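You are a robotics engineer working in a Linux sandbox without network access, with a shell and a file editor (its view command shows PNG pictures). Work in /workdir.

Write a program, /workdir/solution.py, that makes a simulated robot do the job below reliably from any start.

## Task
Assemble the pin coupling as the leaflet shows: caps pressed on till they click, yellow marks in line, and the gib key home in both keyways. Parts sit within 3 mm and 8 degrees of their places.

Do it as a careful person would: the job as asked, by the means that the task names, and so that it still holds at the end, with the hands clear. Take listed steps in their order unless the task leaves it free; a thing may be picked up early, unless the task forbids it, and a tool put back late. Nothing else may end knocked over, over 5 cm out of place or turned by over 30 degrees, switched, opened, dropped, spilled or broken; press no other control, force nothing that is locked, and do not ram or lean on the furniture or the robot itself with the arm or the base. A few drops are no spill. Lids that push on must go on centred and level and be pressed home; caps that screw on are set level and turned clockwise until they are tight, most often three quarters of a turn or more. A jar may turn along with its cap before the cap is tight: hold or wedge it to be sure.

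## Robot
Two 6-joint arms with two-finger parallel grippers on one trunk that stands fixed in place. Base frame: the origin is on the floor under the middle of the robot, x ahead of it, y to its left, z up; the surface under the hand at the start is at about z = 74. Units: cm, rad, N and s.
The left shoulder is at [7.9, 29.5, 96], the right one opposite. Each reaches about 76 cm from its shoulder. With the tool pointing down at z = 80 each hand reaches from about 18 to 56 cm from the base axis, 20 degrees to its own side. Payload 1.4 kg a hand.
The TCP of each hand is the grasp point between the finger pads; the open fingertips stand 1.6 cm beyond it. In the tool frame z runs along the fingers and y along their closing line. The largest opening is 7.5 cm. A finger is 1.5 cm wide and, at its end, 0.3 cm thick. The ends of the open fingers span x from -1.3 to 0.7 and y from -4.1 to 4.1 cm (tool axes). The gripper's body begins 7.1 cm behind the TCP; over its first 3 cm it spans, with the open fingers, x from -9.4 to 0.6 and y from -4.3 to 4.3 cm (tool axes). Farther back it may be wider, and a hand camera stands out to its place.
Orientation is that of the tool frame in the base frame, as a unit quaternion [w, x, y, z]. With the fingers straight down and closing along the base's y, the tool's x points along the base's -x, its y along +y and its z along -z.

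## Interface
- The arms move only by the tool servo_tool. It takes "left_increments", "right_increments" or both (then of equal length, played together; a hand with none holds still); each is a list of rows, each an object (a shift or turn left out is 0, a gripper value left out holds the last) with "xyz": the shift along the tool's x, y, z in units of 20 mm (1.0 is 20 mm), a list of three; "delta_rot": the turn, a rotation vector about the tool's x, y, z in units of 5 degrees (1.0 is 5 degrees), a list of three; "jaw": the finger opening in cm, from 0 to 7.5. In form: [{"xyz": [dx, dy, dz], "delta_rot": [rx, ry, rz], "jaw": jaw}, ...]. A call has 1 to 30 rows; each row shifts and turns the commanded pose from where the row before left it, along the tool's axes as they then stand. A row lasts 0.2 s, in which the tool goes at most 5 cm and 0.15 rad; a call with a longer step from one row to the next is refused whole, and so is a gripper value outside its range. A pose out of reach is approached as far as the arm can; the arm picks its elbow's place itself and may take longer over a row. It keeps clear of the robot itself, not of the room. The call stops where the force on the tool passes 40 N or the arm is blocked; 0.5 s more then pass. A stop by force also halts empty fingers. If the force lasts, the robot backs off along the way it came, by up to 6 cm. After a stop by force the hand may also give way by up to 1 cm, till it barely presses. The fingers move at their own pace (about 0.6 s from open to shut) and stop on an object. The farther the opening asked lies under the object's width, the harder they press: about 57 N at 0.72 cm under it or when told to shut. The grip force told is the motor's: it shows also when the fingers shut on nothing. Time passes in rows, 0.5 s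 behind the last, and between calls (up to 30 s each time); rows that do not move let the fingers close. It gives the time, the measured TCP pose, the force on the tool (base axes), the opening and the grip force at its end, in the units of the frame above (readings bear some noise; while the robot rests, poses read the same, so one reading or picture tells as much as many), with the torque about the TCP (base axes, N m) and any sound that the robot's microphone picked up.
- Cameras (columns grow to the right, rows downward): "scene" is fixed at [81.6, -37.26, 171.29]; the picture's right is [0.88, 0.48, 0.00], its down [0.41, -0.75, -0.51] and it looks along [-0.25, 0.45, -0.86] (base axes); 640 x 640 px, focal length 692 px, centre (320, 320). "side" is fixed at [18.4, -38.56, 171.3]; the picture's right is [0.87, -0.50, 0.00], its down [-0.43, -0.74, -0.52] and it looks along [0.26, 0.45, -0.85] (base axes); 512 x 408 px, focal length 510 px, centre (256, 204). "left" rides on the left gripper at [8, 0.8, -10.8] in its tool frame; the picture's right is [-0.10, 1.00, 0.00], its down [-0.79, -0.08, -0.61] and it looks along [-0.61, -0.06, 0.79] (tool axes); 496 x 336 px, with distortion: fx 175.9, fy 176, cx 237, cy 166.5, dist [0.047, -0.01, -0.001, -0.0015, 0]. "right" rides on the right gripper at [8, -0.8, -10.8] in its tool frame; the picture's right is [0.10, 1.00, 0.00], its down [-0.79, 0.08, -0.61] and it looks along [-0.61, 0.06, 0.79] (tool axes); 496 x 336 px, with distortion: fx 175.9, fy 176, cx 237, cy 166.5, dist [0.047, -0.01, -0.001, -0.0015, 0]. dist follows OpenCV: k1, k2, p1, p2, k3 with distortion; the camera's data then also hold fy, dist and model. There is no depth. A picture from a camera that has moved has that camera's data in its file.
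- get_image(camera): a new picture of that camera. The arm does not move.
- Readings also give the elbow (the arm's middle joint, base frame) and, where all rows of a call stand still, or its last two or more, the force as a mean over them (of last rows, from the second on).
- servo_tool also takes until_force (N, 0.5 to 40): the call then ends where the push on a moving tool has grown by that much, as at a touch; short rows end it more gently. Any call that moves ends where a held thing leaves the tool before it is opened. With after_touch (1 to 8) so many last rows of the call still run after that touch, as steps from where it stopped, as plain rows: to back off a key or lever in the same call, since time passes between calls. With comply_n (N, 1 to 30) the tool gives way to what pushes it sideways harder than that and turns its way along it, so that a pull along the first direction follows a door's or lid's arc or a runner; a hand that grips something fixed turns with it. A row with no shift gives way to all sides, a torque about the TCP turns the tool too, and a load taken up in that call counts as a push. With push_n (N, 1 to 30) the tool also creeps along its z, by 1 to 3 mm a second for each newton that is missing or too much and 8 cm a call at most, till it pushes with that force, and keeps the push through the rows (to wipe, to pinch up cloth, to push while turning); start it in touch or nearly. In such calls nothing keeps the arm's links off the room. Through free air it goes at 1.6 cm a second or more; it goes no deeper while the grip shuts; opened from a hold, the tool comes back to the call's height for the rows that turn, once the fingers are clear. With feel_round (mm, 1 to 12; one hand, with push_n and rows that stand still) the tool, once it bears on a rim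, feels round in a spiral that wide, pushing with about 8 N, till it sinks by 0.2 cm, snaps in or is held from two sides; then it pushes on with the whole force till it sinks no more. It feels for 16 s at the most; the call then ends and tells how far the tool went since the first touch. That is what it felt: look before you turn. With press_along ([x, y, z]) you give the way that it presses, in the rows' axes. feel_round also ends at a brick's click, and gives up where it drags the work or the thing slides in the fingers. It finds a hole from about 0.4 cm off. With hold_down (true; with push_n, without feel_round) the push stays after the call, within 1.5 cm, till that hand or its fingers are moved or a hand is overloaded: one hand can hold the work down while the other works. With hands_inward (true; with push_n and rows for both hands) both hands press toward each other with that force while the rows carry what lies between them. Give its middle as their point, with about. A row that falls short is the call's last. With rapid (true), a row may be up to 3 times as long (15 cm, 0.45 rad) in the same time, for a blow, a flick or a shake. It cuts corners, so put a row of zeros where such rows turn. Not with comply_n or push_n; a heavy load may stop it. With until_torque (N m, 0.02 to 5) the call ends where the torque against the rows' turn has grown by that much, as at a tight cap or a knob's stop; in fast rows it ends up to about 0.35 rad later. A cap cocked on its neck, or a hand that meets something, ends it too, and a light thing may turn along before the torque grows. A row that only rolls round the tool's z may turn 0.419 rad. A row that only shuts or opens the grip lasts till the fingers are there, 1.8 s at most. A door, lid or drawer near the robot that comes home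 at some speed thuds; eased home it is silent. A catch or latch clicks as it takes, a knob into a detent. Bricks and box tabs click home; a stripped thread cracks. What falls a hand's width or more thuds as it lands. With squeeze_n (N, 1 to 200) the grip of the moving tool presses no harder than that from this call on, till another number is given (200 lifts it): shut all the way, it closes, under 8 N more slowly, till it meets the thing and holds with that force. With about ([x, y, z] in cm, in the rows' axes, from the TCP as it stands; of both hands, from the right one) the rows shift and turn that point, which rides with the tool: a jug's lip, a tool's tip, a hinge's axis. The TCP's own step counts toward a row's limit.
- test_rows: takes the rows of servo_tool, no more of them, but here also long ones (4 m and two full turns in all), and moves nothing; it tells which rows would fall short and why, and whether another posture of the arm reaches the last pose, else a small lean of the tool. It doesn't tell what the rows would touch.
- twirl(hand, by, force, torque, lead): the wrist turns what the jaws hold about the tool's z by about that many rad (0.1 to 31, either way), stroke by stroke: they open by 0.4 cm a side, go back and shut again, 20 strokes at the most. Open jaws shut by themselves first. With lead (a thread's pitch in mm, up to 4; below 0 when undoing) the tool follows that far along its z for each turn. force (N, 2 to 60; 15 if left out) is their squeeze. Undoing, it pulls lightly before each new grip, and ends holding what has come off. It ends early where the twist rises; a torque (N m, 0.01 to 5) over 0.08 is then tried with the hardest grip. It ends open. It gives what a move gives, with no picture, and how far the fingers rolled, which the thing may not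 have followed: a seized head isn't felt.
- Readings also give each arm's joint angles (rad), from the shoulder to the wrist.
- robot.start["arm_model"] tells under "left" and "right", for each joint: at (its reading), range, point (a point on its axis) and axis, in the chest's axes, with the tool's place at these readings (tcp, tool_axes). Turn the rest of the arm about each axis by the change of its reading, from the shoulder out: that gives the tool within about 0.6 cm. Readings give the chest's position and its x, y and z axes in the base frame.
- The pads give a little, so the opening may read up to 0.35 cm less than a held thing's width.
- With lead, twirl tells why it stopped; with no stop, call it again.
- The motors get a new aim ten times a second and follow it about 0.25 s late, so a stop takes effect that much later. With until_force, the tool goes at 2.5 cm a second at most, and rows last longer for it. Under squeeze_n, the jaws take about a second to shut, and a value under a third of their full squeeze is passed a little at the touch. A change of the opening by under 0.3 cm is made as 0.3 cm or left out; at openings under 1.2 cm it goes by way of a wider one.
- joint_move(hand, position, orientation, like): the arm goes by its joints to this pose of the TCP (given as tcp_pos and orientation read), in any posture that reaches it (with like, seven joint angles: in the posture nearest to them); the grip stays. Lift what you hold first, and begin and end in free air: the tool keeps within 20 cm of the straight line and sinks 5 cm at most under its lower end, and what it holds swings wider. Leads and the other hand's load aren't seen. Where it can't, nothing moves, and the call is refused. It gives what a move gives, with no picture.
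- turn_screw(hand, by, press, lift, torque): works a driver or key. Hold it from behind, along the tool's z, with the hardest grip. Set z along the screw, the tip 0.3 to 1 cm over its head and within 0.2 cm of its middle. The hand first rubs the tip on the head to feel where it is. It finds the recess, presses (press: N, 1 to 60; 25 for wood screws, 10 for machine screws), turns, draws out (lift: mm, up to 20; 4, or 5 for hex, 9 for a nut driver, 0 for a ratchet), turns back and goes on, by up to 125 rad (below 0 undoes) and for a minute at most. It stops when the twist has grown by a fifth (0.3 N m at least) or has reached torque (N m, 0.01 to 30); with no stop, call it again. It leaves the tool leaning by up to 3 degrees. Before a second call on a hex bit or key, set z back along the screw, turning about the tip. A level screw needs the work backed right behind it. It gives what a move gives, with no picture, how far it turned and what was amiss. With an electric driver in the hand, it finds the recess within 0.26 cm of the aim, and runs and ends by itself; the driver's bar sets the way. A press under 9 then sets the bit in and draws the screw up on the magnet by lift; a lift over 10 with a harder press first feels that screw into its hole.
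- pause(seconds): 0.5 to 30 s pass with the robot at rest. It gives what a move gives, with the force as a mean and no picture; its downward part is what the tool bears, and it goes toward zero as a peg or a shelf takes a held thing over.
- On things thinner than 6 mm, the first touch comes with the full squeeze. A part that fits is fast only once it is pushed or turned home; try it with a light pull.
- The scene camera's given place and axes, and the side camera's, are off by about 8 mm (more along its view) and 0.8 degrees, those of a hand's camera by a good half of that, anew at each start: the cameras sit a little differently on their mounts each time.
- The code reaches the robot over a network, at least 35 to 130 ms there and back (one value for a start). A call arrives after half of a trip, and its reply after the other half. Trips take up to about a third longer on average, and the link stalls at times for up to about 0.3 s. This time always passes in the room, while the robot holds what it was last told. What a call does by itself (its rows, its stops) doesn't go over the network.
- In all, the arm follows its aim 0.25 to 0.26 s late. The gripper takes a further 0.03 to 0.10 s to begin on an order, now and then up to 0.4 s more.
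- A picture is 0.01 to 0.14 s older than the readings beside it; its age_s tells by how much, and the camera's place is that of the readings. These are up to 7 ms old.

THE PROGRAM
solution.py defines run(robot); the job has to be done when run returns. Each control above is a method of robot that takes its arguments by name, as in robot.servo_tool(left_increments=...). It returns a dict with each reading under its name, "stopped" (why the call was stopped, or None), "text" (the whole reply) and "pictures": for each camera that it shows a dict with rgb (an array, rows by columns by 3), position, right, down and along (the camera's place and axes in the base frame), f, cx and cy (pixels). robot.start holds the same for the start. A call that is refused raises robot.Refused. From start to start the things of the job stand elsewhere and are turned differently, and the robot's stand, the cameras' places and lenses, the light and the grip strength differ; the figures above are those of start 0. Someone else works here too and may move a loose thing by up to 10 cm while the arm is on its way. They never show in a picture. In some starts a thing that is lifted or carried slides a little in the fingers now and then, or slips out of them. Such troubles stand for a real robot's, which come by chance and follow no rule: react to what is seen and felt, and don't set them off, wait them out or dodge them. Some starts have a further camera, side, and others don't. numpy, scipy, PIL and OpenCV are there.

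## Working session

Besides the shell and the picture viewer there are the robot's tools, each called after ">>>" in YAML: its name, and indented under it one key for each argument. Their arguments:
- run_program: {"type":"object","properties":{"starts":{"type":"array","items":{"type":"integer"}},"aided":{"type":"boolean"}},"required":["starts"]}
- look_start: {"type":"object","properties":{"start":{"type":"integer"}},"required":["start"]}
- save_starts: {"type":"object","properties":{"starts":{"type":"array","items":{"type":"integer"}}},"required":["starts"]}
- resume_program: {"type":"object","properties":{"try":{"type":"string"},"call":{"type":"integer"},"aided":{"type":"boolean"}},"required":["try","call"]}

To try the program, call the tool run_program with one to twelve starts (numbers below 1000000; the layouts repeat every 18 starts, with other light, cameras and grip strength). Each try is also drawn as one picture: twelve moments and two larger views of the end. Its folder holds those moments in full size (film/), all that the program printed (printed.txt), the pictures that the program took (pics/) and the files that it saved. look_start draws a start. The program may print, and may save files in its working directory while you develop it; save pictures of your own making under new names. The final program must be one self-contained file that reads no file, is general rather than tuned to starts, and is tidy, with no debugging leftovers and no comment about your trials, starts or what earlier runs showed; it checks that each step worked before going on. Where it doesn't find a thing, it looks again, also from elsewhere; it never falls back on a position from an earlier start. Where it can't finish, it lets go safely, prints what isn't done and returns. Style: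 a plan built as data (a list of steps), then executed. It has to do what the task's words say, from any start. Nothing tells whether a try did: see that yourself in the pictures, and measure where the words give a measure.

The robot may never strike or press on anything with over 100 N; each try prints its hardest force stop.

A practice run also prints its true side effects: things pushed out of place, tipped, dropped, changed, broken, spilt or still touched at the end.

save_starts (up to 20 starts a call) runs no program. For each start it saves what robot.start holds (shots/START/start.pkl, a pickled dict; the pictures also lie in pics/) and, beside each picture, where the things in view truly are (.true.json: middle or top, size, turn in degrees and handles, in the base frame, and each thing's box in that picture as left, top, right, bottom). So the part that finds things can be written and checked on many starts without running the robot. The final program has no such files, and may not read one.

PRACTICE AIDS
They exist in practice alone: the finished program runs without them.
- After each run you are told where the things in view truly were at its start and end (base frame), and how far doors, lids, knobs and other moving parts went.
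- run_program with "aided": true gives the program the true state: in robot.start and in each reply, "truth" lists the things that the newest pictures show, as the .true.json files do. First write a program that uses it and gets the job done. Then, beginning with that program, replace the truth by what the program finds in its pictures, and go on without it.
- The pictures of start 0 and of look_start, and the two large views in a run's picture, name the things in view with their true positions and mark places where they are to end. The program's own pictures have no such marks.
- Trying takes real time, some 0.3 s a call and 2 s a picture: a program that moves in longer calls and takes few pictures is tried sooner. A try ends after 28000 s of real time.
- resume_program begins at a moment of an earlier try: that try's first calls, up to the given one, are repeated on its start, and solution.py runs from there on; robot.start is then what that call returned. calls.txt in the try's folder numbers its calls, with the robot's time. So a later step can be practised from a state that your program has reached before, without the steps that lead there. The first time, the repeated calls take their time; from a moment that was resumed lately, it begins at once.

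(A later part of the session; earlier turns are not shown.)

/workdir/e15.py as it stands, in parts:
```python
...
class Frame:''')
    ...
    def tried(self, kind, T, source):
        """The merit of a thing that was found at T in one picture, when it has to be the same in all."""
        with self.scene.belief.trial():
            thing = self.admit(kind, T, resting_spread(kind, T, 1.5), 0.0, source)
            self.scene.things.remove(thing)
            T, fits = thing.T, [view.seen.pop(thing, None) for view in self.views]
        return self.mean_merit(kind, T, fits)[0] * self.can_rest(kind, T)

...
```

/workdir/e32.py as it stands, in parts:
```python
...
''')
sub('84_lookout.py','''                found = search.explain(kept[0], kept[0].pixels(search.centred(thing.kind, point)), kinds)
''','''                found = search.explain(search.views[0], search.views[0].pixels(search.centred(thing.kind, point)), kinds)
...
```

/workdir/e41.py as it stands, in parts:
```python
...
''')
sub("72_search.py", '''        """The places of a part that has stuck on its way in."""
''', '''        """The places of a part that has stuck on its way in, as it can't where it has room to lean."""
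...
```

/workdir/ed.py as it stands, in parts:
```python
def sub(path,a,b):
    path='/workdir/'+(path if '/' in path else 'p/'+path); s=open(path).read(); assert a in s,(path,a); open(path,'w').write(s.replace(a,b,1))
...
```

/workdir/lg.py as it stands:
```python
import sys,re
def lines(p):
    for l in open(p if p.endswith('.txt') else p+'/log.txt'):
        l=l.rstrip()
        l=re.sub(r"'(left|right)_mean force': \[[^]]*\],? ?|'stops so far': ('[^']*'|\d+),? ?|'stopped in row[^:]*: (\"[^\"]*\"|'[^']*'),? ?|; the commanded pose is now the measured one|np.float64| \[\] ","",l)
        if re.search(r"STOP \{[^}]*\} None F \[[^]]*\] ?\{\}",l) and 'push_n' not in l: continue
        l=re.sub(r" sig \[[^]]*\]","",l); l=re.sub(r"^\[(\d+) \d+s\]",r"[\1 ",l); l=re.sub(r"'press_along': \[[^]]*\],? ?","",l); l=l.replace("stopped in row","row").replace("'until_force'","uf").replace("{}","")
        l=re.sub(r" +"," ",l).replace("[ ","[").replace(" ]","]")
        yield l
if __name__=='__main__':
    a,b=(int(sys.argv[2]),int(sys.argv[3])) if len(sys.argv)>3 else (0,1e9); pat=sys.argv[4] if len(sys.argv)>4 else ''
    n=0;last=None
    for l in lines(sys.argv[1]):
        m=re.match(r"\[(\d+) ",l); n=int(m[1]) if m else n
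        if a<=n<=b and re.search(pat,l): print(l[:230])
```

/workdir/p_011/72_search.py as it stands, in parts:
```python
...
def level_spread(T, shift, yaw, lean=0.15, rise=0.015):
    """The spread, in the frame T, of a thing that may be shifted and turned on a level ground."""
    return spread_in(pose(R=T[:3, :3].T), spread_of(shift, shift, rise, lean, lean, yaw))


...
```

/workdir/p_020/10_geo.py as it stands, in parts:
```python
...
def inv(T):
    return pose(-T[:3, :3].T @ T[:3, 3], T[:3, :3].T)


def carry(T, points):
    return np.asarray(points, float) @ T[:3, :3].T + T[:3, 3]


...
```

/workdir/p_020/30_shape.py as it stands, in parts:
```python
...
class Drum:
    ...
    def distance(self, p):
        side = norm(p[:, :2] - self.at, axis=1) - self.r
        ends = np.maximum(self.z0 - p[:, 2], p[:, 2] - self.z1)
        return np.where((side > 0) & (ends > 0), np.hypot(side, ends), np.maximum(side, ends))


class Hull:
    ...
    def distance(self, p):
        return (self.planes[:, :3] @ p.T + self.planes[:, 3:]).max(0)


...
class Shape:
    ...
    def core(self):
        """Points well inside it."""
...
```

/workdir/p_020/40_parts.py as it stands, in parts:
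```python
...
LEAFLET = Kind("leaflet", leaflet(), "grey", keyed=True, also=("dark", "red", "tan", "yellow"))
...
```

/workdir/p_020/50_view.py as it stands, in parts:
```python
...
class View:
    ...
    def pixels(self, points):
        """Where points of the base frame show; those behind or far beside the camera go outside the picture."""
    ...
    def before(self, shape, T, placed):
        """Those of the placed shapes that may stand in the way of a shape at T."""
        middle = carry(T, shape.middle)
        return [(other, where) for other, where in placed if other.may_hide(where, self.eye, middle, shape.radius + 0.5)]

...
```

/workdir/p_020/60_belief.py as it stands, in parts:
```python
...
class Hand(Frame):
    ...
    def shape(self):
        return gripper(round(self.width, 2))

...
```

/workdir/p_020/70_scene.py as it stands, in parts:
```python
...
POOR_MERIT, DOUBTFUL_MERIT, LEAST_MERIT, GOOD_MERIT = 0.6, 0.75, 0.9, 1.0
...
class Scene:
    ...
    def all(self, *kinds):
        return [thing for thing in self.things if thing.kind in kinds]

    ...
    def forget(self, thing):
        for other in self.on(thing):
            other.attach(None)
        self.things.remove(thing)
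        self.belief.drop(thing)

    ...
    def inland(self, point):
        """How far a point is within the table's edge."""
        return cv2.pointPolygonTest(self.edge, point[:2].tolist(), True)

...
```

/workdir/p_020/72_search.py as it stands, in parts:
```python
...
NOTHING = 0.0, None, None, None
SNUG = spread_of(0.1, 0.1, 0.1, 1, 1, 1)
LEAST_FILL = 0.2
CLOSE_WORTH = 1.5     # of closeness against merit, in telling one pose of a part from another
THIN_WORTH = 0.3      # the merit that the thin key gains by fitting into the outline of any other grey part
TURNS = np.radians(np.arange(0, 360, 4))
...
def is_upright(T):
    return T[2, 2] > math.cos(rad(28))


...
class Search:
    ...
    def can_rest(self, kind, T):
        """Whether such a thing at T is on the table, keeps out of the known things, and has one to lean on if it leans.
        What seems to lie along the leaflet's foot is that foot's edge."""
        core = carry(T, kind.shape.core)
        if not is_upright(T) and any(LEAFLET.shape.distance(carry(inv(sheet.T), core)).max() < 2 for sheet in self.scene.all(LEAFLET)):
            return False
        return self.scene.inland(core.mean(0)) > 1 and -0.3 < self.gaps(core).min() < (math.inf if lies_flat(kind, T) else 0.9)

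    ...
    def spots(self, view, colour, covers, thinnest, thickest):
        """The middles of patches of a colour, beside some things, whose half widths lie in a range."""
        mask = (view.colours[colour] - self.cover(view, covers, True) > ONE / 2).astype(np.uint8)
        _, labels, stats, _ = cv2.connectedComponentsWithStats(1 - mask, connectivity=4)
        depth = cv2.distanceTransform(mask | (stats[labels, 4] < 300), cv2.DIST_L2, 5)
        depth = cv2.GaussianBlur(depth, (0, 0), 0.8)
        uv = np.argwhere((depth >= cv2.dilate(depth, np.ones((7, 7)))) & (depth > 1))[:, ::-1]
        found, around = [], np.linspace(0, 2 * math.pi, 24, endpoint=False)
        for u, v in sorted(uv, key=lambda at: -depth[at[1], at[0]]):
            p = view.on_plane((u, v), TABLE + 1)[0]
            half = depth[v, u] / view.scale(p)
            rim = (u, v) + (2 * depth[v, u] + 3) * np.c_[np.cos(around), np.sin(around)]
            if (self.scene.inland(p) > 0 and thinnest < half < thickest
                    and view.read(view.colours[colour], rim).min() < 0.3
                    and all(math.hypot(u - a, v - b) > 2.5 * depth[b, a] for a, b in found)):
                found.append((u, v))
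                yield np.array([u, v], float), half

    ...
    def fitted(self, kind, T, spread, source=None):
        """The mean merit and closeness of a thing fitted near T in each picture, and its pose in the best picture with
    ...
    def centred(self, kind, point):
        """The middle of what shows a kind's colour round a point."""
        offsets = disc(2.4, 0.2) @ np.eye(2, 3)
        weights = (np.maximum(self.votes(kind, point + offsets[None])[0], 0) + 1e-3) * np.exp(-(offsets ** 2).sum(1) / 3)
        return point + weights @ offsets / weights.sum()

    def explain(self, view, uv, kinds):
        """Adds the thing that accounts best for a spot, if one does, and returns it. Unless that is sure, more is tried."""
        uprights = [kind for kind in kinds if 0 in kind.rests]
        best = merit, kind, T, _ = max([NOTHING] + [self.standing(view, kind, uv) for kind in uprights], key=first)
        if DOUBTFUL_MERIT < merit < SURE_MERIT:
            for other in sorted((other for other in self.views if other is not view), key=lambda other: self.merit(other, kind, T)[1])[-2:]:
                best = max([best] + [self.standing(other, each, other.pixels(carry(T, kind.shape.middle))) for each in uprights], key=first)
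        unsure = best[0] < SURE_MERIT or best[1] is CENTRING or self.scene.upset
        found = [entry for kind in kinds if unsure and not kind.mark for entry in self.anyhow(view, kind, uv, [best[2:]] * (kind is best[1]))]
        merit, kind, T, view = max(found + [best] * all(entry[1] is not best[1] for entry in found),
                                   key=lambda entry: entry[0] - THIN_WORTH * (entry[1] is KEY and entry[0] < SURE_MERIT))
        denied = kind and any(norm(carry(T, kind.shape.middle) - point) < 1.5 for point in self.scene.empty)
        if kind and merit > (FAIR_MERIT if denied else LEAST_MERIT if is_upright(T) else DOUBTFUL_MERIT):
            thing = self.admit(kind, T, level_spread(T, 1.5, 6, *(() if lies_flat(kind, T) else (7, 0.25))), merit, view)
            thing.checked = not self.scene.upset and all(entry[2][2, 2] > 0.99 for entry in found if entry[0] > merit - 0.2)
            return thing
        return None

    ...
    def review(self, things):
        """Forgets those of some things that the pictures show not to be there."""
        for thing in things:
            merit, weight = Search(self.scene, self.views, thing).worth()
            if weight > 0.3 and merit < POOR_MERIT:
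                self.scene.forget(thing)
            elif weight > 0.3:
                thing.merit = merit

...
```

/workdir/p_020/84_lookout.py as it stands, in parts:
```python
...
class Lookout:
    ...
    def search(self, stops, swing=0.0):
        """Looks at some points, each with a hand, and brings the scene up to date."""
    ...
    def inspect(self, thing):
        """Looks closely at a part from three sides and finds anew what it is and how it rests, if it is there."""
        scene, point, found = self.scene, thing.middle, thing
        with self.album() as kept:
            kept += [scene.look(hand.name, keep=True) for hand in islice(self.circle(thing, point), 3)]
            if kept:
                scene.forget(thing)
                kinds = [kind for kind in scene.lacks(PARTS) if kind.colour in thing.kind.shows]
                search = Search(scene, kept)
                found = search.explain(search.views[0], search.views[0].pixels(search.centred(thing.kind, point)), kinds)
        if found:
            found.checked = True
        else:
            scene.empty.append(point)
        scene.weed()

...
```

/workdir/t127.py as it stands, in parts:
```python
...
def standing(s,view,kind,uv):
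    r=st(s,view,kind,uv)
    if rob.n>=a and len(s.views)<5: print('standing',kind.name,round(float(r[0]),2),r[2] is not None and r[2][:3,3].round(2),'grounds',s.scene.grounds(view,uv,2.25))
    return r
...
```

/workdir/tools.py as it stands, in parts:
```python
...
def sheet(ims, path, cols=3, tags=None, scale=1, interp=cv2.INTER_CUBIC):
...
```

```bash
cd /workdir && cat p/40_parts.py | sed -n 1,199p && ls runs | tail -15 && cat t127.py t125.py
```

```text
# ---------------------------------------------------------------- the things of the job
# Each has z along its axis and its origin under its foot. Marks lie toward +x, keyways toward +y.

TABLE = 74.0
PLATE_TOP, FLANGE_TOP, HUB_TOP = 0.8, 5.2, 3.4
PIN_PLACES = [(3.4 * math.cos(a), 3.4 * math.sin(a)) for a in np.radians([45, 135, 225, 315])]
RACK_PITCH = (-7.2, -2.4, 2.4, 7.2)


def marked(shape, start, z):
    return shape.path((4.8, 0.3, z), (start, 0.3, z), (start, -0.3, z), (4.8, -0.3, z))


def lower_half():
    holes = [Drum(0.53, FLANGE_TOP - 1.6, 9, at) for at in PIN_PLACES] + [Drum(1.03, FLANGE_TOP - 1, 9)]
    shape = Shape(Drum(3, PLATE_TOP, FLANGE_TOP - 1)).box((-6, 6), (-6, 6), (0, PLATE_TOP))
    shape.drum(4.9, FLANGE_TOP - 1.8, FLANGE_TOP, (0, 0.03), holes=holes).mouth(1.0, FLANGE_TOP, bevel=0.06)
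    for at in PIN_PLACES:
        shape.mouth(0.5, FLANGE_TOP, at, bevel=0.06)
        shape.solids.append(Drum(0.7, PLATE_TOP, PLATE_TOP + 0.5, 4.8 * np.sign(at)))
    return marked(shape, 3.52, FLANGE_TOP)


def upper_half():
    shape = Shape().drum(4.9, 0, 1.4, (0.05, 0.05), holes=[Drum(1.15, -1, 3, at) for at in PIN_PLACES])
    shape.drum(1.9, 1.4, HUB_TOP, (0, 0.05), holes=[Drum(1.02, 1, 4), block((-0.33, 0.33), (0, 1.36), (1, 4))])
    for at in PIN_PLACES:
        shape.mouth(1.15, 1.4, at).mouth(1.15, 0, at, up=-1)
    shape.mouth(1.02, HUB_TOP, notch=0.36)
    shape.path((0.34, 1.02, HUB_TOP), (0.34, 1.36, HUB_TOP), (-0.34, 1.36, HUB_TOP), (-0.34, 1.02, HUB_TOP))
    return marked(shape, 3.0, 1.4)


def shaft():
    shape = Shape().drum(1.0, 0, 6.2, (0.08, 0.08), holes=[block((-0.33, 0.33), (0.68, 2), (-1, 7))], notch=0.33)
    return with_keyway(shape)


def with_keyway(shape):
    return shape.path((0.33, 0.94, 0), (0.33, 0.94, 6.2), (0.33, 0.68, 6.2),
                      (-0.33, 0.68, 6.2), (-0.33, 0.94, 6.2), (-0.33, 0.94, 0))


def gib_key():
    shape = Shape(block((-0.3, 0.3), (-0.3, 0.3), (0, 2.6)), block((-0.3, 0.3), (-0.3, 1.1), (2.5, 3.9)),
                  contrast=0.85, inner=0.25)
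    profile = [(-0.3, 0), (0.3, 0), (0.3, 2.5), (1.1, 2.5), (1.1, 3.9), (-0.3, 3.9), (-0.3, 0)]
    for x in (-0.3, 0.3):
        shape.path(*[(x, y, z) for y, z in profile])
    for y, z in profile[1:]:
        shape.path((-0.3, y, z), (0.3, y, z))
    return shape


def pin():
    shape = Shape(contrast=0.78).drum(0.5, 0, 1.35, (0.12, 0)).drum(0.8, 1.35, 1.8, (0.03, 0.04))
    return shape.drum(0.5, 1.8, 3.8, (0, 0.04)).drum(0.3, 3.8, 4.5, (0, 0.04))


def centring_piece():
    return Shape().drum(1.0, 0, 0.6, (0.1, 0)).drum(1.6, 0.6, 1.6, (0.05, 0.05)).drum(1.0, 1.6, 2.2, (0, 0.1))


def ring(height, bore, bevel, fuzz):
    shape = Shape(fuzz=fuzz).drum(1.1, 0, height, (bevel, bevel), holes=[Drum(bore, -1, 3)])
    return shape.mouth(bore, height).mouth(bore, 0, up=-1)


def cap():
    return Shape().drum(0.79, 0, 1.1, (0.05, 0.1)).mouth(0.33, 0, up=-1)


def rack(length, width, height, holes=(), pegs=()):
    shape = Shape().box((-length / 2, length / 2), (-width / 2, width / 2), (0, height))
    for x, r in holes:
        shape.mouth(r, height, (x, 0), bevel=0)
    shape.solids += [Drum(0.78, height, 2.0, (x, 0)) for x in pegs]
    return shape


def leaflet():
    panel = [(0, -21.2, 0), (0, 21.2, 0), (15.5, 21.2, 26.1), (15.5, -21.2, 26.1)]
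    return Shape(Hull(panel + [(19.3, -21.2, 0), (19.3, 21.2, 0)])).path(*panel, panel[0])


@dataclass(eq=False)
class Hold:
    """A way to have a part between the pads."""
    width: float
    pinch: tuple             # the point between the pads
    rise: float              # how high that is over the fingertips
    headings: tuple = (0,)   # of the fingers, in degrees, when the part stands
    cost: float = 0.0
    endwise: bool = False    # the pads are on its two ends


@dataclass(eq=False)
class Kind:
    name: str
    shape: Shape
    colour: str
    count: int = 1
    rests: tuple = (0,)      # the tilts, in degrees, at which it can rest on a table
    rolls: tuple = (0,)      # and the turns about its own axis with which it can lie
    keyed: bool = False      # its turn about its own axis matters
    two_way: bool = False    # either end may be up
    slant: float = 0.0       # degrees from which it falls back to stand; such a part is stood up before it is fitted
    mark: tuple = None       # where its yellow mark is
    ends: tuple = ()         # z and the way that it faces for ends that differ by a dark hole alone, and which has it
    sockets: tuple = ()      # x, z, depth, and by how many degrees each thing that can stand there leans
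    holds: tuple = ()
    squeeze: float = 200
    give: float = 0.37       # by how much the fingers may shut under its width
    mass: float = 0.0
    wobble: float = 0.3      # by how many degrees it can lean in its seat
    also: tuple = ()         # other colours that show on it

    @property
    def shows(self):
        return {self.colour, *self.also, *["dull"] * (self.colour in ("grey", "dark"))}


BASE = Kind("lower half", lower_half(), "grey", keyed=True, mark=(4.2, 0, FLANGE_TOP), also=("dark",))
LEAFLET = Kind("leaflet", leaflet(), "grey", keyed=True, also=("dark", "red", "tan", "yellow"))
PIN_RACK = Kind("pin rack", rack(19.0, 4.6, 2.0, [(x, 0.54) for x in RACK_PITCH]), "tan", keyed=True,
                sockets=tuple((x, 0.6, 1.4, {"pin": 0, "gib key": 18}) for x in RACK_PITCH))
WASHER_RACK = Kind("washer rack", rack(18.8, 4.4, 1.17, pegs=RACK_PITCH), "tan", keyed=True,
                   sockets=tuple((x, 2.0, 0.5, {"washer": 0}) for x in RACK_PITCH))
KEY_RACK = Kind("key rack", rack(19.0, 5.0, 2.0, [(-6.4, 1.04), (0, 1.04), (6.4, 0.46)]), "tan", keyed=True,
                sockets=((6.4, 0.6, 1.4, {"gib key": 0}),))
CENTRING = Kind("centring piece", centring_piece(), "tan", rests=(0, 43, 90), two_way=True, slant=15,
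                holds=(Hold(3.2, (0, 0, 1.33), 0.38), Hold(2.0, (0, 0, 1.98), 0.25, cost=3.0)))
PIN = Kind("pin", pin(), "grey", 4, rests=(0, 98.5), wobble=1.2,
           holds=(Hold(1.0, (0, 0, 2.8), 0.65), Hold(1.0, (0, 0, 3.35), 0.5, cost=1.5),
                  Hold(1.0, (0, 0, 0.6), 0.5, (), cost=3.0), Hold(4.5, (0, 0, 2.25), 0.5, (), cost=5.0, endwise=True)))
WASHER = Kind("washer", ring(0.4, 0.53, 0.04, 0.15), "yellow", 4, two_way=True, also=("tan",),
              holds=(Hold(2.2, (0, 0, 0.2), 0.45), Hold(2.2, (0, 0, 0.3), 0.16, cost=2.0)))
BUFFER = Kind("buffer", ring(1.6, 0.51, 0.14, 0.5), "dark", 4, rests=(0, 90), two_way=True, slant=29,
              holds=(Hold(2.2, (0, 0, 0.9), 0.55), Hold(1.6, (0, 0, 0.8), 0.7, (), cost=3.0, endwise=True)), squeeze=40, give=0.7)
CAP = Kind("cap", cap(), "red", 4, rests=(0, 90, 180), slant=29, ends=((0, -1, True), (1.1, 1, False)),
           holds=(Hold(1.6, (0, 0, 0.65), 0.42), Hold(1.1, (0, 0, 0.55), 0.6, (), cost=3.0, endwise=True)), squeeze=35)
UPPER = Kind("upper half", upper_half(), "grey", keyed=True, mark=(3.9, 0, 1.4), mass=0.6, also=("dark", "tan", "yellow"),
             holds=(Hold(3.8, (0, 0, 2.4), 0.65, tuple(range(0, 360, 15))),))
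SHAFT = Kind("shaft", shaft(), "grey", rests=(0, 90), keyed=True, two_way=True, mass=0.15,
             holds=(Hold(2.0, (0, 0, 4.6), 0.7, tuple(a for a in range(0, 360, 15) if 20 < a % 180 < 160)),
                    Hold(2.0, (0, 0, 3.1), 0.7, (), cost=2.0), Hold(6.2, (0, 0, 3.1), 0.7, (), cost=4.0, endwise=True)))
KEY = Kind("gib key", gib_key(), "dull", rests=(90,), rolls=(0, 90, 180), keyed=True, also=("dark", "grey"),
           holds=(Hold(0.6, (0, 0.95, 3.3), 0.5, (90, 270)), Hold(0.6, (0, 0.4, 3.3), 0.55, (90, 270)),
                  Hold(1.4, (0, 0.4, 3.2), 0.4, (), cost=0.5), Hold(0.6, (0, 0, 1.2), 0.4, (), cost=3.0),
                  Hold(3.9, (0, 0, 1.95), 0.4, (), cost=4.0, endwise=True)))
KEYWAY, PLAIN_SHAFT = with_keyway(Shape(*SHAFT.shape.solids)), Shape().drum(1.0, 0, 6.2, (0.08, 0.08))
RACKS = (PIN_RACK, WASHER_RACK, KEY_RACK)
FIXTURES = (BASE, *RACKS)
PARTS = (UPPER, SHAFT, CENTRING, PIN, BUFFER, CAP, WASHER, KEY)


# ---------------------------------------------------------------- the gripper, in the tool frame

PAD_NEAR, PAD_FAR, PAD_END, PAD_FLARE = 0.65, -0.45, 1.6, 0.92
FINGER = ((PAD_END, -0.03, 0.28), (-1.11, 0.1, 0.77), (-4.9, 0.28, 2.35), (-7.1, 0.28, 2.35))  # z, inner y, outer y
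HAND_BODY = (block((-9.4, 0.6), (-4.3, 4.3), (-10.8, -6.6)), block((-8.2, -0.6), (-3.8, 3.8), (-21, -10.8)))
HAND_CAMERA = (block((-1, 8), (-1.4, 1.4), (-12.6, -11.2)),
               Hull([(x, y, z) for y in (-2.4, 2.4) for x, z in ((8.4, -10.2), (10, -12), (8.4, -13.4), (6.8, -11.6))]))


def pad_far_edge(z):
    return PAD_FAR - PAD_FLARE * (PAD_END - z)


def finger_solids(sign, width):
    def section(z, inner, outer):
        return [(x, sign * (width / 2 + y), z) for x in (PAD_NEAR, pad_far_edge(z)) for y in (inner, outer)]
    return [Hull(section(*a) + section(*b)) for a, b in zip(FINGER, FINGER[1:])]


@lru_cache(maxsize=200)
def gripper(width):
    """Fingers and body at an opening, with the finger edges that the hand's own camera sees."""
    shape = Shape(*finger_solids(1, width), *finger_solids(-1, width), *HAND_BODY, slack=0.05)
    for sign in (1, -1):
        shape.path(*[(PAD_NEAR, sign * (width / 2 + y), z) for z, y in [(PAD_END, 0.05)] + [(f[0], f[2]) for f in FINGER[:3]]])
        shape.path(*[(pad_far_edge(z), sign * (width / 2 + y), z) for z, y, _ in FINGER[:2]])
    return shape


@lru_cache(maxsize=1)
def hand_skin():
    """Points on the shut hand: each with the side that it moves to on opening and the room that it needs."""
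    rows = []
    for sign in (1, -1):
        for solid, step in zip(finger_solids(sign, 0), (0.3, 0.6, 0.9)):
            p = skin_of(solid, step)
            rows.append(np.c_[p, np.full(len(p), sign), 0.12 + 0.06 * (PAD_END - p[:, 2])])
    for solid, step in zip(HAND_BODY + HAND_CAMERA, (1.0, 2.0, 0.8, 0.8)):
        p = skin_of(solid, step)
        rows.append(np.c_[p, np.zeros(len(p)), np.full(len(p), 0.7)])
    return np.vstack(rows)
019_start145
019_start146
019_start147
020_start148
020_start149
020_start150
020_start151
020_start152
020_start153
020_start154
020_start155
020_start156
020_start157
020_start158
020_start159
"t127 RUN STATE a b: go on from a state; report explanations from call a on, stop at b"
import sys,rp,io,pickle,traceback,time
from off import np,source
run,state,a,upto=sys.argv[1],sys.argv[2],int(sys.argv[3]),int(sys.argv[4]); n0=int(state.split('_')[1])
ns=rp.replay('runs/'+run,upto,quiet=False,src=source(['rec','log']) if len(sys.argv)<6 else open('runs/'+run+'/solution.py').read())
rob=ns['ROBOT']; ns['DEV']['robot']=rob
while rob.n<n0: pickle.load(rob.f); rob.n+=1
worker,done=ns['load_state'](open('runs/'+run+'/'+state,'rb'))
S=ns['Search']; carry=ns['carry']; ah=S.anyhow; st=S.standing
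def parts(s,view,kind,T):
    fit=view.fit(kind.shape,T,ns['SNUG'],s.blockers(view,kind,T))
    if not fit: return None
    shape,shown=kind.shape,view.shown(fit); bl=s.blockers(view,kind,fit.T)
    line=view.outline(shape,fit.T,bl,2.0,shown); core=view.pixels(carry(shown,shape.core[view.sees(carry(fit.T,shape.core),bl)]))
    if len(core)<15: return None
    sh={n:round(float(view.read(c,core).mean()),2) for n,c in view.colours.items() if n in('any','grey','warmth')}
    m,w=s.merit(view,kind,fit.T,fit)
    return round(float(m),2),round(float(w),2),'edges',round(float(view.agreement(line,blur=.6)/shape.contrast),2),sh
def anyhow(s,view,kind,uv,rivals):
    r=ah(s,view,kind,uv,rivals)
    if rob.n>=a and len(s.views)<5:
        print('anyhow',kind.name,len(r),[(round(float(e[0]),2),carry(e[2],kind.shape.middle).round(2),e[2][:3,2].round(2)) for e in sorted(r,key=lambda e:-e[0])[:3]])
    return r
def standing(s,view,kind,uv):
    r=st(s,view,kind,uv)
    if rob.n>=a and len(s.views)<5: print('standing',kind.name,round(float(r[0]),2),r[2] is not None and r[2][:3,3].round(2),'grounds',s.scene.grounds(view,uv,2.25))
    return r
S.anyhow,S.standing=anyhow,standing
L=ns['Lookout']; ins=L.inspect; ex=S.explain
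def inspect(s,thing):
    T0=thing.T.copy(); k=thing.kind
    def explain(se,view,uv,kinds,*x):
        print(rob.n,'inspect',k.name,carry(T0,k.shape.middle).round(2),'centred',se.centred(k,carry(T0,k.shape.middle)).round(2),'kinds',[x.name for x in kinds])
        print('   prior', np.round(se.fitted(k,T0,ns['SNUG'])[:2],2),[parts(se,v,k,T0) for v in se.views], se.can_rest(k,T0))
        return ex(se,view,uv,kinds,*x)
    S.explain=explain; ins(s,thing); S.explain=ex
L.inspect=inspect
class Stop(BaseException): pass
nx=rob.next
def next_(w,k):
    try: return nx(w,k)
    except rp.End: raise Stop()
rob.next=next_
try:
    for step in ns['PLAN']: ns['carry_out'](worker,step,done)
except Stop: print('ended',rob.n)
except ns['GiveUp'] as e: print('gave up',e)
"t125 RUN STATEFILE upto: go on from a saved state with the present code on the recorded replies"
import sys,rp,io,pickle,traceback
from off import np,source
run,state,upto=sys.argv[1],sys.argv[2],int(sys.argv[3]); n0=int(state.split('_')[1])
ns=rp.replay('runs/'+run,upto,quiet=False,src=source(['rec','log']))
rob=ns['ROBOT']; ns['DEV']['robot']=rob
while rob.n<n0: pickle.load(rob.f); rob.n+=1
worker,done=ns['load_state'](open('runs/'+run+'/'+state,'rb'))
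class Stop(BaseException): pass
nx=rob.next
def next_(w,k):
    try: return nx(w,k)
    except rp.End: raise Stop()
rob.next=next_
try:
    for step in ns['PLAN']: ns['carry_out'](worker,step,done)
except Stop: print('ended',rob.n)
```

```bash
cd /workdir && cat p/80_motion.py
```

```text
# ---------------------------------------------------------------- moving

TAKE_UP = rad(0.03)       # a joint's play is taken up for a move longer than this
LEAST_TURN = rad(1.2)     # the wrist's friction swallows a smaller turn
STIFFNESS = 13.0          # N for each cm that the hand is pushed up from its aim
TOUCH_FORCE = 8.0
ELBOW_PACE = 0.012        # rad a row: a nearly straight arm swerves if its true and its reckoned bend part faster


class Trouble(Exception):
    """A step didn't go as it should."""


class GiveUp(Exception):
    """A step can't be done."""


def rows_through(hand, aims):
    """The rows of servo_tool that lead from the first of some joint angles through the others."""
    rows, stations = [], [(chain(hand.side, q)[0], np.subtract(*np.maximum(hand.bends(q), 0))) for q in aims]
    for (a, was), (b, then) in zip(stations, stations[1:]):
        step = twist_of(inv(a) @ b)
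        n = math.ceil(max(norm(step[:3]) / 4.8, norm(step[3:]) / 0.145, abs(then - was) / ELBOW_PACE, 0.1))
        rows += [{"xyz": (turn(-i * step[3:] / n) @ step[:3] / n / 2).tolist(),
                  "delta_rot": (np.degrees(step[3:]) / n / 5).tolist()} for i in range(n)]
    return rows


def trailing(behind, way, most):
    """How far something that follows the joints loosely is behind them after they have gone a way."""
    for step in np.diff(way, axis=0):
        behind = np.clip(behind + step, -most, most)
    return behind


def steadied(hand, T, point):
    """A tool pose with the hand's present turn if that is too near to mend; a point in its frame keeps its place."""
    R = hand.T[:3, :3]
    return T if norm(turn_of(R.T @ T[:3, :3])) > LEAST_TURN else pose(carry(T, point) - R @ point, R)


class Motion:
    """Moves the hands to true poses, making up for the arms' errors, play and friction."""

    def __init__(self, robot, scene):
        self.robot, self.scene, self.clicked = robot, scene, False

    def other(self, hand):
        return next(other for other in self.scene.hands.values() if other is not hand)

    def call(self, hand, rows, **options):
        """Plays some rows and takes in the readings. Returns whether it went unstopped."""
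        before = hand.q
        try:
            reply = self.robot.servo_tool(**{hand.name + "_increments": rows}, **options)
        except self.robot.Refused as refusal:
            raise Trouble(f"a move was refused: {refusal}") from None
        self.scene.read(reply)
        self.clicked |= any(sound in str(reply.get("heard")) for sound in ("snap", "click"))
        hand.play = trailing(hand.play, [before, hand.q], PLAY)
        hand.lag = np.where(abs(hand.q - before) > TAKE_UP, np.sign(hand.q - before) * LAG, hand.lag)
        hand.stir(hand.q - before, 3 if reply["stopped"] or "push_n" in options else 1)
        if hand.held and not hand.grips(hand.hold):
            self.scene.lose(hand.held)
            name, hand.held = hand.held.kind.name, None
            raise Trouble(f"the {name} left the fingers")
        return not reply["stopped"]

    def play(self, hand, way, jaw=None, **options):
        """Takes a hand through true joint angles. Returns whether it got there."""
        q, (play, lag), first = hand.true_q, (hand.play, hand.lag), (hand.play, hand.lag)
        readings, aims = [hand.q], [hand.q + lag]
        for target in way:
            sense = np.sign(target - q)
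            q, play, lag = np.where(abs(target - q) > TAKE_UP, (target, sense * PLAY, sense * LAG), (q, play, lag))
            readings.append(hand.reading_for(target) + play)
            aims.append(readings[-1] + lag)
        rows = rows_through(hand, aims)
        if jaw is not None:
            rows[0]["jaw"] = float(min(jaw, 7.5))
        if not all(self.call(hand, rows[at:at + 30], **options) for at in range(0, len(rows), 30)):
            return False
        hand.play, hand.lag = trailing(first[0], readings[:-1] + [hand.q], PLAY), trailing(first[1], aims, LAG)
        self.scene.belief.stamp += 1
        return norm((chain(hand.side, way[-1])[0] - hand.T)[:3, 3]) < 1.5

    def jaw(self, hand, width, **options):
        self.call(hand, [{"jaw": float(min(width, 7.5))}], **options)

    def line(self, hand, *poses, step=1.0, partly=False, **options):
        """Goes straight from pose to pose; if partly, no farther than the arm reaches."""
        way = [q for a, b in zip((hand.T, *poses), poses) for q in straight(hand.side, a, b, step)]
        least = min(-0.035, hand.leeway_at(hand.true_q) - 0.005)
        within = list(takewhile(lambda q: hand.leeway_at(q) > least, way))
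        if len(within) < len(way) and not partly:
            raise Trouble(f"the {hand.name} hand can't reach that far")
        return bool(within) and self.play(hand, within, **options)

    def lower(self, hand, T, force, step=0.3, up=Z):
        """Goes level to over a pose and then down to it, unless it touches something first."""
        return self.line(hand, shifted(T, up * (up @ (hand.T - T)[:3, 3])), T, step=step, until_force=force)

    def rise(self, hand, free, height, up=Z):
        """Draws the hand straight up until it is free, and on to a height; a load on it swallows part of a lift."""
        clear, goal = shifted(hand.T, free * up), hover_of(hand, hand.T, height)
        for _ in range(3):
            self.line(hand, *[clear] * bool(hand.T[2, 3] < clear[2, 3]), goal, step=0.7, partly=True)
            if hand.T[2, 3] > goal[2, 3] - 0.5:
                return

    def press(self, hand, force, up, **options):
        """Pushes down with a force and takes the load off again."""
        self.call(hand, [{"xyz": [0, 0, 0]}] * 5, push_n=force, press_along=(-up @ hand.T[:3, :3]).tolist(), **options)
        load = (hand.force - hand.idle) @ up
        if load > 4:
            self.line(hand, shifted(hand.T, (load - 2) / STIFFNESS * up))

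    def travel(self, hand, T, then=None, jaw=None):
        """Goes to a pose by a clear way. The other hand makes room there, and at the pose that comes then."""
        other, needed = self.other(hand), balls_at(hand, T, T if then is None else then)
        for attempt, care in enumerate((1.0, 1.0, 0.5, 0.1)):
            if attempt or balls_gap(other.balls(), needed) < ARM_GAP:
                if not self.park(other, needed, 5.0 * attempt) or attempt > 2:
                    self.park(hand)
                    self.park(other, needed, 5.0 * attempt)
            way = find_way(Room(self.scene), hand, other, T, max(hand.width, jaw or 0), care)
            if way and self.play(hand, way, jaw):
                return
            needed = np.concatenate([needed, hand.balls()], axis=1)
        raise Trouble(f"no way for the {hand.name} hand")

    def park(self, hand, needed=None, spare=0.0):
        """Draws a hand back, so far that the balls that the other arm needs are free, if it can with some to spare."""
        room = Room(self.scene)
        parks = [(math.inf if needed is None else balls_gap(balls_at(hand, T), needed) - ARM_GAP, T)
                 for T in parks_of(hand.side) if room.hand_gap(T, hand.width) > 1]
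        for care, (gap, T) in product(CARES, sorted(parks, key=lambda park: max(spare - park[0], 0))):
            if gap > 0 and norm((hand.T - T)[:3, 3]) < 2:
                return True
            way = gap > 0 and find_way(room, hand, self.other(hand), T, hand.width, care)
            if way:
                return self.play(hand, way)
        return False

    def park_both(self):
        """Returns whether both hands are drawn back."""
        left, right = self.scene.hands.values()
        return (self.park(left) & self.park(right)) or (self.park(left) & self.park(right))
```

```bash
cd /workdir && cat > e42.py <<'EOF'
from ed import sub, between
sub('72_search.py', '''        core = carry(T, kind.shape.core)
        if not is_upright(T) and any(LEAFLET.shape.distance(carry(inv(sheet.T), core)).max() < 2 for sheet in self.scene.all(LEAFLET)):
            return False
        return self.scene.inland(core.mean(0)) > 1 and -0.3''', '''        core, margin = carry(T, kind.shape.core), -1.5 if kind.colour in VIVID else 0 if is_upright(T) else 1
        if not is_upright(T) and any(LEAFLET.shape.distance(carry(inv(sheet.T), core)).max() < 2 for sheet in self.scene.all(LEAFLET)):
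            return False
        return self.scene.inland(core.mean(0)) > margin and -0.3''')
sub('72_search.py', '''        What seems to lie along the leaflet's foot is that foot's edge."""''', '''        What seems to lie along the table's edge or the leaflet's foot is that edge."""''')
sub('72_search.py', "if (self.scene.inland(p) > 0 and thinnest", "if (self.scene.inland(p) > -1.5 * (colour in VIVID) and thinnest")
sub('72_search.py', "LEAST_FILL = 0.2\n", 'LEAST_FILL = 0.2\nVIVID = "red", "yellow"\n')
sub('72_search.py', '''    def explain(self, view, uv, kinds):
        """Adds the thing that accounts best for a spot, if one does, and returns it. Unless that is sure, more is tried."""
        uprights = [kind for kind in kinds if 0 in kind.rests]
        best = merit, kind, T, _ = max([NOTHING] + [self.standing(view, kind, uv) for kind in uprights], key=first)
''', '''    def refitted(self, kind, T):
        """The same as standing gives, for a pose that was found before."""
        merit, _, T, view = self.fitted(kind, T, level_spread(T, 0.4, 3))
        return merit, kind, T, view

    def explain(self, view, uv, kinds, former=NOTHING):
        """Adds the thing that accounts best for a spot, if one does, and returns it. Unless that is sure, more is tried."""
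        uprights = [kind for kind in kinds if 0 in kind.rests]
        best = merit, kind, T, _ = max([NOTHING] + [self.standing(view, kind, uv) for kind in uprights], key=first)
        if merit < DOUBTFUL_MERIT < former[0]:
            best = merit, kind, T, view = former
            uv = view.pixels(carry(T, kind.shape.middle))
''')
sub('84_lookout.py', '''                found = search.explain(search.views[0], search.views[0].pixels(search.centred(thing.kind, point)), kinds)
''', '''                former = search.refitted(thing.kind, T) if T[2, 2] > 0.99 and thing.kind in kinds else NOTHING
                found = search.explain(search.views[0], search.views[0].pixels(search.centred(thing.kind, point)), kinds, former)
''')
sub('84_lookout.py', '''                scene.forget(thing)
                kinds = [kind''', '''                T = thing.T
                scene.forget(thing)
                kinds = [kind''')
EOF
python3 e42.py && timeout 500 python3 -W ignore t127.py 020_start148 state_233_pin4.pkl 319 330 2>&1 | tail -30 | cut -c1-260
```

```text
   prior [1.59 0.63] [(1.55, 2.72, 'edges', 0.55, {'warmth': 0.27, 'any': 0.99, 'grey': 0.99}), (1.53, 2.8, 'edges', 0.53, {'warmth': 0.39, 'any': 1.0, 'grey': 1.0}), (1.71, 2.71, 'edges', 0.71, {'warmth': 0.18, 'any': 0.77, 'grey': 0.77})] True
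standing pin 0.0 False grounds [np.float64(74.0)]
standing pin 1.59 [ 45.31 -12.8   74.8 ] grounds [np.float64(74.0), np.float64(74.8)]
standing pin 1.58 [ 45.28 -12.82  74.8 ] grounds [np.float64(74.0), np.float64(74.8)]
anyhow pin 0 []
[324 527s]    ERROR Traceback (most recent call last):
  File "runs/020_start148/solution.py", line 2789, in fit_part
    self.scene.shunned += [self.attempt] * bool(self.attempt)
                   ^^^^^^^^^^^^^^^^^^^^^^^
  File "runs/020_start148/solution.py", line 2731, in choose
    return thing, route
    ^^^^^^^^^^^^^^^^
  File "runs/020_start148/solution.py", line 2441, in check
    if not shaft.turn_known or abs(off) > rad(12):
        ^^^^^^^^^^^^^^^^^^^^^^^^^^^^^^^^^^^^^^^^^^
  File "/workdir/t127.py", line 36, in inspect
    S.explain=explain; ins(s,thing); S.explain=ex
                       ~~~^^^^^^^^^
  File "runs/020_start148/solution.py", line 2428, in inspect
    if not things:
                ^^
  File "/workdir/t127.py", line 35, in explain
    return ex(se,view,uv,kinds,*x)
  File "runs/020_start148/solution.py", line 2911, in g
    _wrap(Lookout, "confirm", after=lambda s, v, h, t, *a: log("  confirm", t.T[:3, 3], "rate/sur", t in v.seen and (round(float(v.seen[t].rate), 2), round(float(v.seen[t].surprise), 1)), "sig", _sig(t, h)))
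                      ^^^^^^^^^^^^^^^^^^^^^^^
TypeError: _found() takes 5 positional arguments but 6 were given

_found() takes 5 positional arguments but 6 were given
ended 325
```

```bash
cd /workdir && timeout 500 python3 -W ignore t127.py 020_start158 state_542_cap4.pkl 540 580 2>&1 | tail -30 | cut -c1-260
```

```text
[542 0s] STEP cap 4
[571 586s] SEARCHED [('upper ', [54, -37], 1.7), ('lower ', [51, -6], 1.7), ('leafle', [73, -2], 1.7), ('washer', [48, 26], 2.0), ('pin ra', [38, 21], 2.0), ('key ra', [58, 11], 2.0), ('gib ke', [56, 5], 1.5), ('shaft', [67, 21], 1.6), ('cap', [29, -13], 1.6)]
[571 586s] PICK cap [ 28.53 -13.    74.03]  right tilt 15 head 45 open 3.0 cost 0.7
DIVERGED at 573 get_image {'camera': 'left'} servo_tool
ended 573
```

```bash
cd /workdir && cat dev/log.py | cut -c1-240
```

```text
LOG = open("log.txt", "a") if "OFFLINE" not in globals() else sys.stdout
DEV = {}
def log(*a):
    r = DEV["robot"]
    print(f"[{r.n} {r.clock:.0f}s]", *a, file=LOG, flush=True)
def _wrap(cls, name, before=None, after=None):
    f = getattr(cls, name)
    def g(self, *a, **k):
        if before: before(self, *a, **k)
        r = f(self, *a, **k)
        if after: after(self, r, *a, **k)
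        return r
    setattr(cls, name, g)
def _sig(t, o): return np.sqrt(np.diag(t.doubt(o)))[:3] * 10
def _st(T): return f"tilt {deg(tilt_of(T)):.0f} head {deg(wrap(azimuth(T[:3, 1]) - math.pi / 2)):.0f}"
_wrap(Worker, "grasp", before=lambda s, t, st: log("PICK", t.kind.name, t.T[:3, 3], "lying" * (not is_upright(t.T)), st.hand.name, _st(st.tool(t.T)), "open", round(st.opening, 2), "cost", round(st.cost, 1)),
      after=lambda s, r, t, st: log(" picked w", st.hand.width, "grip err mm/deg", twist_of(inv(st.grip.local) @ t.local) * ([10] * 3 + [57.3] * 3)))
_wrap(Worker, "put", before=lambda s, h, seat: log("PUT", h.held.kind.name, seat.T[:3, 3], seat.rims, seat.parent and seat.parent.kind.name))
_wrap(Worker, "judge", after=lambda s, r, se, t, p: log(" judge", round(r, 2), [round(float(Search(s.scene, [v], t).worth()[0]), 2) for v in se], "at", offset(t, p) * 10, "lean", round(deg(angle_between(t.T[:3, 2], Z)))))
_wrap(Worker, "insert", after=lambda s, r, h, *a, **k: log(" insert ->", r, k))
_wrap(Worker, "press_again", before=lambda s, t, seat: log("AGAIN", t.kind.name, offset(t, seat) * 10))
_wrap(Lookout, "confirm", after=lambda s, v, h, t, *a: log("  confirm", t.T[:3, 3], "rate/sur", t in v.seen and (round(float(v.seen[t].rate), 2), round(float(v.seen[t].surprise), 1)), "sig", _sig(t, h)))
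_wrap(Lookout, "find_keyway", after=lambda s, r, t: log(" KEYWAY", round(deg(azimuth(t.T[:3, 1])), 1), "base", round(deg(azimuth(s.scene.all(BASE)[0].T[:3, 1])), 1)))
def _obs(s, views, h, seat, t):
    o = inv(seat.T) @ t.T
    log("  obs off", seat.T[:3, :3] @ o[:3, 3] * 10, "lean", round(deg(angle_between(o[:3, 2], Z)), 1), ("yaw %.1f" % deg(azimuth(o[:3, 0]))) * t.kind.keyed, "sig", _sig(t, seat.parent),
        " | ".join(" ".join(f"{x.kind.name[:3]}:{f.rate:.2f}/{f.surprise:.0f}" for x, f in v.seen.items() if x in (t, seat.parent) or x.kind is BASE) for v in views))
_wrap(Worker, "observe", after=_obs)
def _call(s, _, h, rows, **k):
    r = DEV["robot"].last
    extra = [l for l in r["text"].split("\n") if not l.split(":")[0].strip() in r and l.strip() and "joints allow" not in l]
    new = {k: v for k, v in r.items() if k not in DEV["robot"].start and k != "stopped" and "allow" not in k and "mean" not in k and "so far" not in k}
    if r["stopped"] or extra or new or "push_n" in k: log("   STOP", k, str(r["stopped"])[:260].replace("the force on the tool changed by as much as was asked; the commanded pose now lies on the row's line, as far along as the tool got", "f
_wrap(Motion, "call", after=_call)
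_wrap(Lookout, "watch", after=lambda s, r, h, T, *a: log("  watch from", s.motion.other(h).camera.T[:3, 3] - T[:3, 3], h.name, _st(T)))
def _things(s, r, *a, **k): log("SEARCHED", [(t.kind.name[:6], t.T[:2, 3].round().astype(int).tolist(), round(float(t.merit), 1)) for t in s.scene.things if t.state != "seated"])
_wrap(Lookout, "search", after=_things)
def _found(s, t, v, uv, kinds):
    if len(s.views) <= 3 and s.scene.all(LEAFLET) or t and not t.checked:
        log(" FOUND" if len(s.views) > 3 else " INSPECTED", t and (t.kind.name, t.middle, "axis", t.T[:3, 2], round(float(t.merit), 2), [round(float(v.seen[t].rate), 2) if t in v.seen else None for v in s.views[:3]]))
_wrap(Search, "explain", after=_found)
_wrap(Scene, "forget", before=lambda s, t: log("   forget", t.kind.name, t.T[:3, 3]))
_wrap(Scene, "mind_turn", before=lambda s, v, h: DEV.update(was=h.held.local.copy()), after=lambda s, r, v, h: norm(DEV["was"] - h.held.local) > 1e-6 and log("   TURNED", twist_of(inv(DEV["was"]) @ h.held.local) * (10, 10, 10, 57, 57, 57)))
import builtins
def print(*a, **k):
    if not k and a and isinstance(a[0], Exception) and not isinstance(a[0], (Trouble, GiveUp)): log("   ERROR", traceback.format_exc())
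    builtins.print(*a, **k)
_init = Trouble.__init__
Trouble.__init__ = lambda s, *a: (_init(s, *a), log("   TROUBLE", *a))[0]
if "STEPS" in globals(): PLAN = PLAN[:STEPS]
_SHARED = {f"{k.name}{i}": x for k in FIXTURES + PARTS + (LEAFLET,) for i, x in enumerate((k, *k.holds))}
_SHARED.update({c.__name__: c for c in (Worker, Scene, Motion, Lookout, Belief, Frame, Thing, Hand, Seat)})
def save_state(worker, done, path):
    p = pickle.Pickler(open(path, "wb")); ids = {id(v): k for k, v in _SHARED.items()}; ids[id(DEV["robot"])] = "robot"
    p.persistent_id = lambda o: ids.get(id(o)); p.dump((worker, done))
def load_state(f):
    p = pickle.Unpickler(f); p.persistent_load = lambda k: DEV["robot"] if k == "robot" else _SHARED[k]
    return p.load()
_carry = carry_out
def carry_out(worker, step, done):
    if step.name in done: return
    log("STEP", step.name)
    try:
        if "OFFLINE" not in globals(): save_state(worker, done, f"state_{DEV['robot'].n}_{step.name.replace(' ', '')}.pkl")
    except Exception as e: log("NOSTATE", repr(e))
    _carry(worker, step, done)
_run = run
def run(robot):
    DEV["robot"] = robot = Recorder(robot) if "OFFLINE" not in globals() else robot
    try:
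        if "STATE" in globals():
            import base64, io, zlib
            worker, done = load_state(io.BytesIO(zlib.decompress(base64.b64decode(STATE))))
            try:
                for step in PLAN: carry_out(worker, step, done)
            finally: worker.stand_down()
        else: _run(robot)
    except Exception as e:
        if type(e).__name__ == "End": raise
        log(traceback.format_exc()); print("EXC", repr(e))
```

```bash
cd /workdir && python3 -W ignore lg.py runs/020_start148 0 400 'SEARCHED|found|STEP|left the|isn.t|missed|inspect|forget|lose|PICK' | cut -c1-330 | head -70
```

```text
[29 SEARCHED [('lower ', [51, -11], 1.7), ('upper ', [47, -39], 1.7), ('leafle', [73, -16], 1.7), ('pin ra', [38, 14], 1.9), ('washer', [48, 15], 1.8), ('key ra', [57, 20], 1.8), ('washer', [49, 17], 1.6), ('washer', [50, 22], 1.6
[29 STEP centring piece
[29 PICK centring piece [46.09 -3.11 74.01] right tilt 15 head 90 open 4.6 cost 0.6
[58 STEP pin 1
[58 PICK pin [41.13 -5.27 73.99] right tilt 25 head 30 open 2.4 cost 0.3
[84 STEP pin 2
[84 PICK pin [36.94 -5.67 74.03] right tilt 25 head 45 open 2.4 cost 0.3
[118 STEP pin 3
[147 forget gib key [45.4 7.59 75.38]
[147 forget gib key [63.2 2.11 74.93]
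[147 SEARCHED [('lower ', [51, -11], 1.7), ('upper ', [47, -39], 1.7), ('leafle', [73, -17], 1.7), ('pin ra', [38, 14], 1.9), ('washer', [48, 15], 1.9), ('key ra', [57, 20], 1.9), ('washer', [49, 17], 1.6), ('washer', [50, 22], 1.
[153 forget pin [41.23 7.55 74.31]
[153 PICK pin [41.09 7.45 74.51] lying left tilt 25 head 6 open 2.4 cost 0.6
[165 forget pin rack [38.02 14.28 74.04]
[165 forget pin [40.97 7.4 76.45]
[165 TROUBLE the pin left the fingers
[175 SEARCHED [('lower ', [51, -11], 1.7), ('upper ', [47, -39], 1.7), ('leafle', [73, -17], 1.7), ('washer', [48, 15], 1.8), ('key ra', [57, 20], 1.9), ('washer', [49, 17], 1.5), ('washer', [49, 22], 1.5), ('washer', [48, 13], 1.
[181 forget pin [41.9 7.55 74.51]
[181 PICK pin [42.06 7.53 74.41] lying right tilt 33 head 5 open 2.4 cost 1.3
[205 forget pin [30.61 -17.91 75.06]
[205 PICK pin [31.33 -18.11 75.08] lying left tilt 51 head -114 open 2.4 cost 3.7
[233 STEP pin 4
[262 SEARCHED [('lower ', [51, -11], 1.7), ('upper ', [47, -39], 1.7), ('leafle', [73, -16], 1.7), ('washer', [48, 15], 2.0), ('key ra', [57, 20], 1.9), ('washer', [49, 17], 1.6), ('washer', [49, 22], 1.6), ('washer', [48, 13], 1.
[290 SEARCHED [('lower ', [51, -11], 1.7), ('upper ', [47, -39], 1.8), ('leafle', [73, -17], 1.7), ('washer', [48, 15], 2.0), ('key ra', [57, 20], 1.9), ('washer', [49, 17], 1.5), ('washer', [49, 22], 1.5), ('washer', [48, 13], 1.
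[318 SEARCHED [('lower ', [51, -11], 1.7), ('upper ', [47, -39], 1.7), ('leafle', [73, -17], 1.7), ('washer', [48, 15], 2.0), ('key ra', [57, 20], 1.9), ('washer', [49, 17], 1.6), ('washer', [49, 22], 1.6), ('washer', [48, 13], 1.
[324 forget pin [45.3 -12.86 74.81]
```

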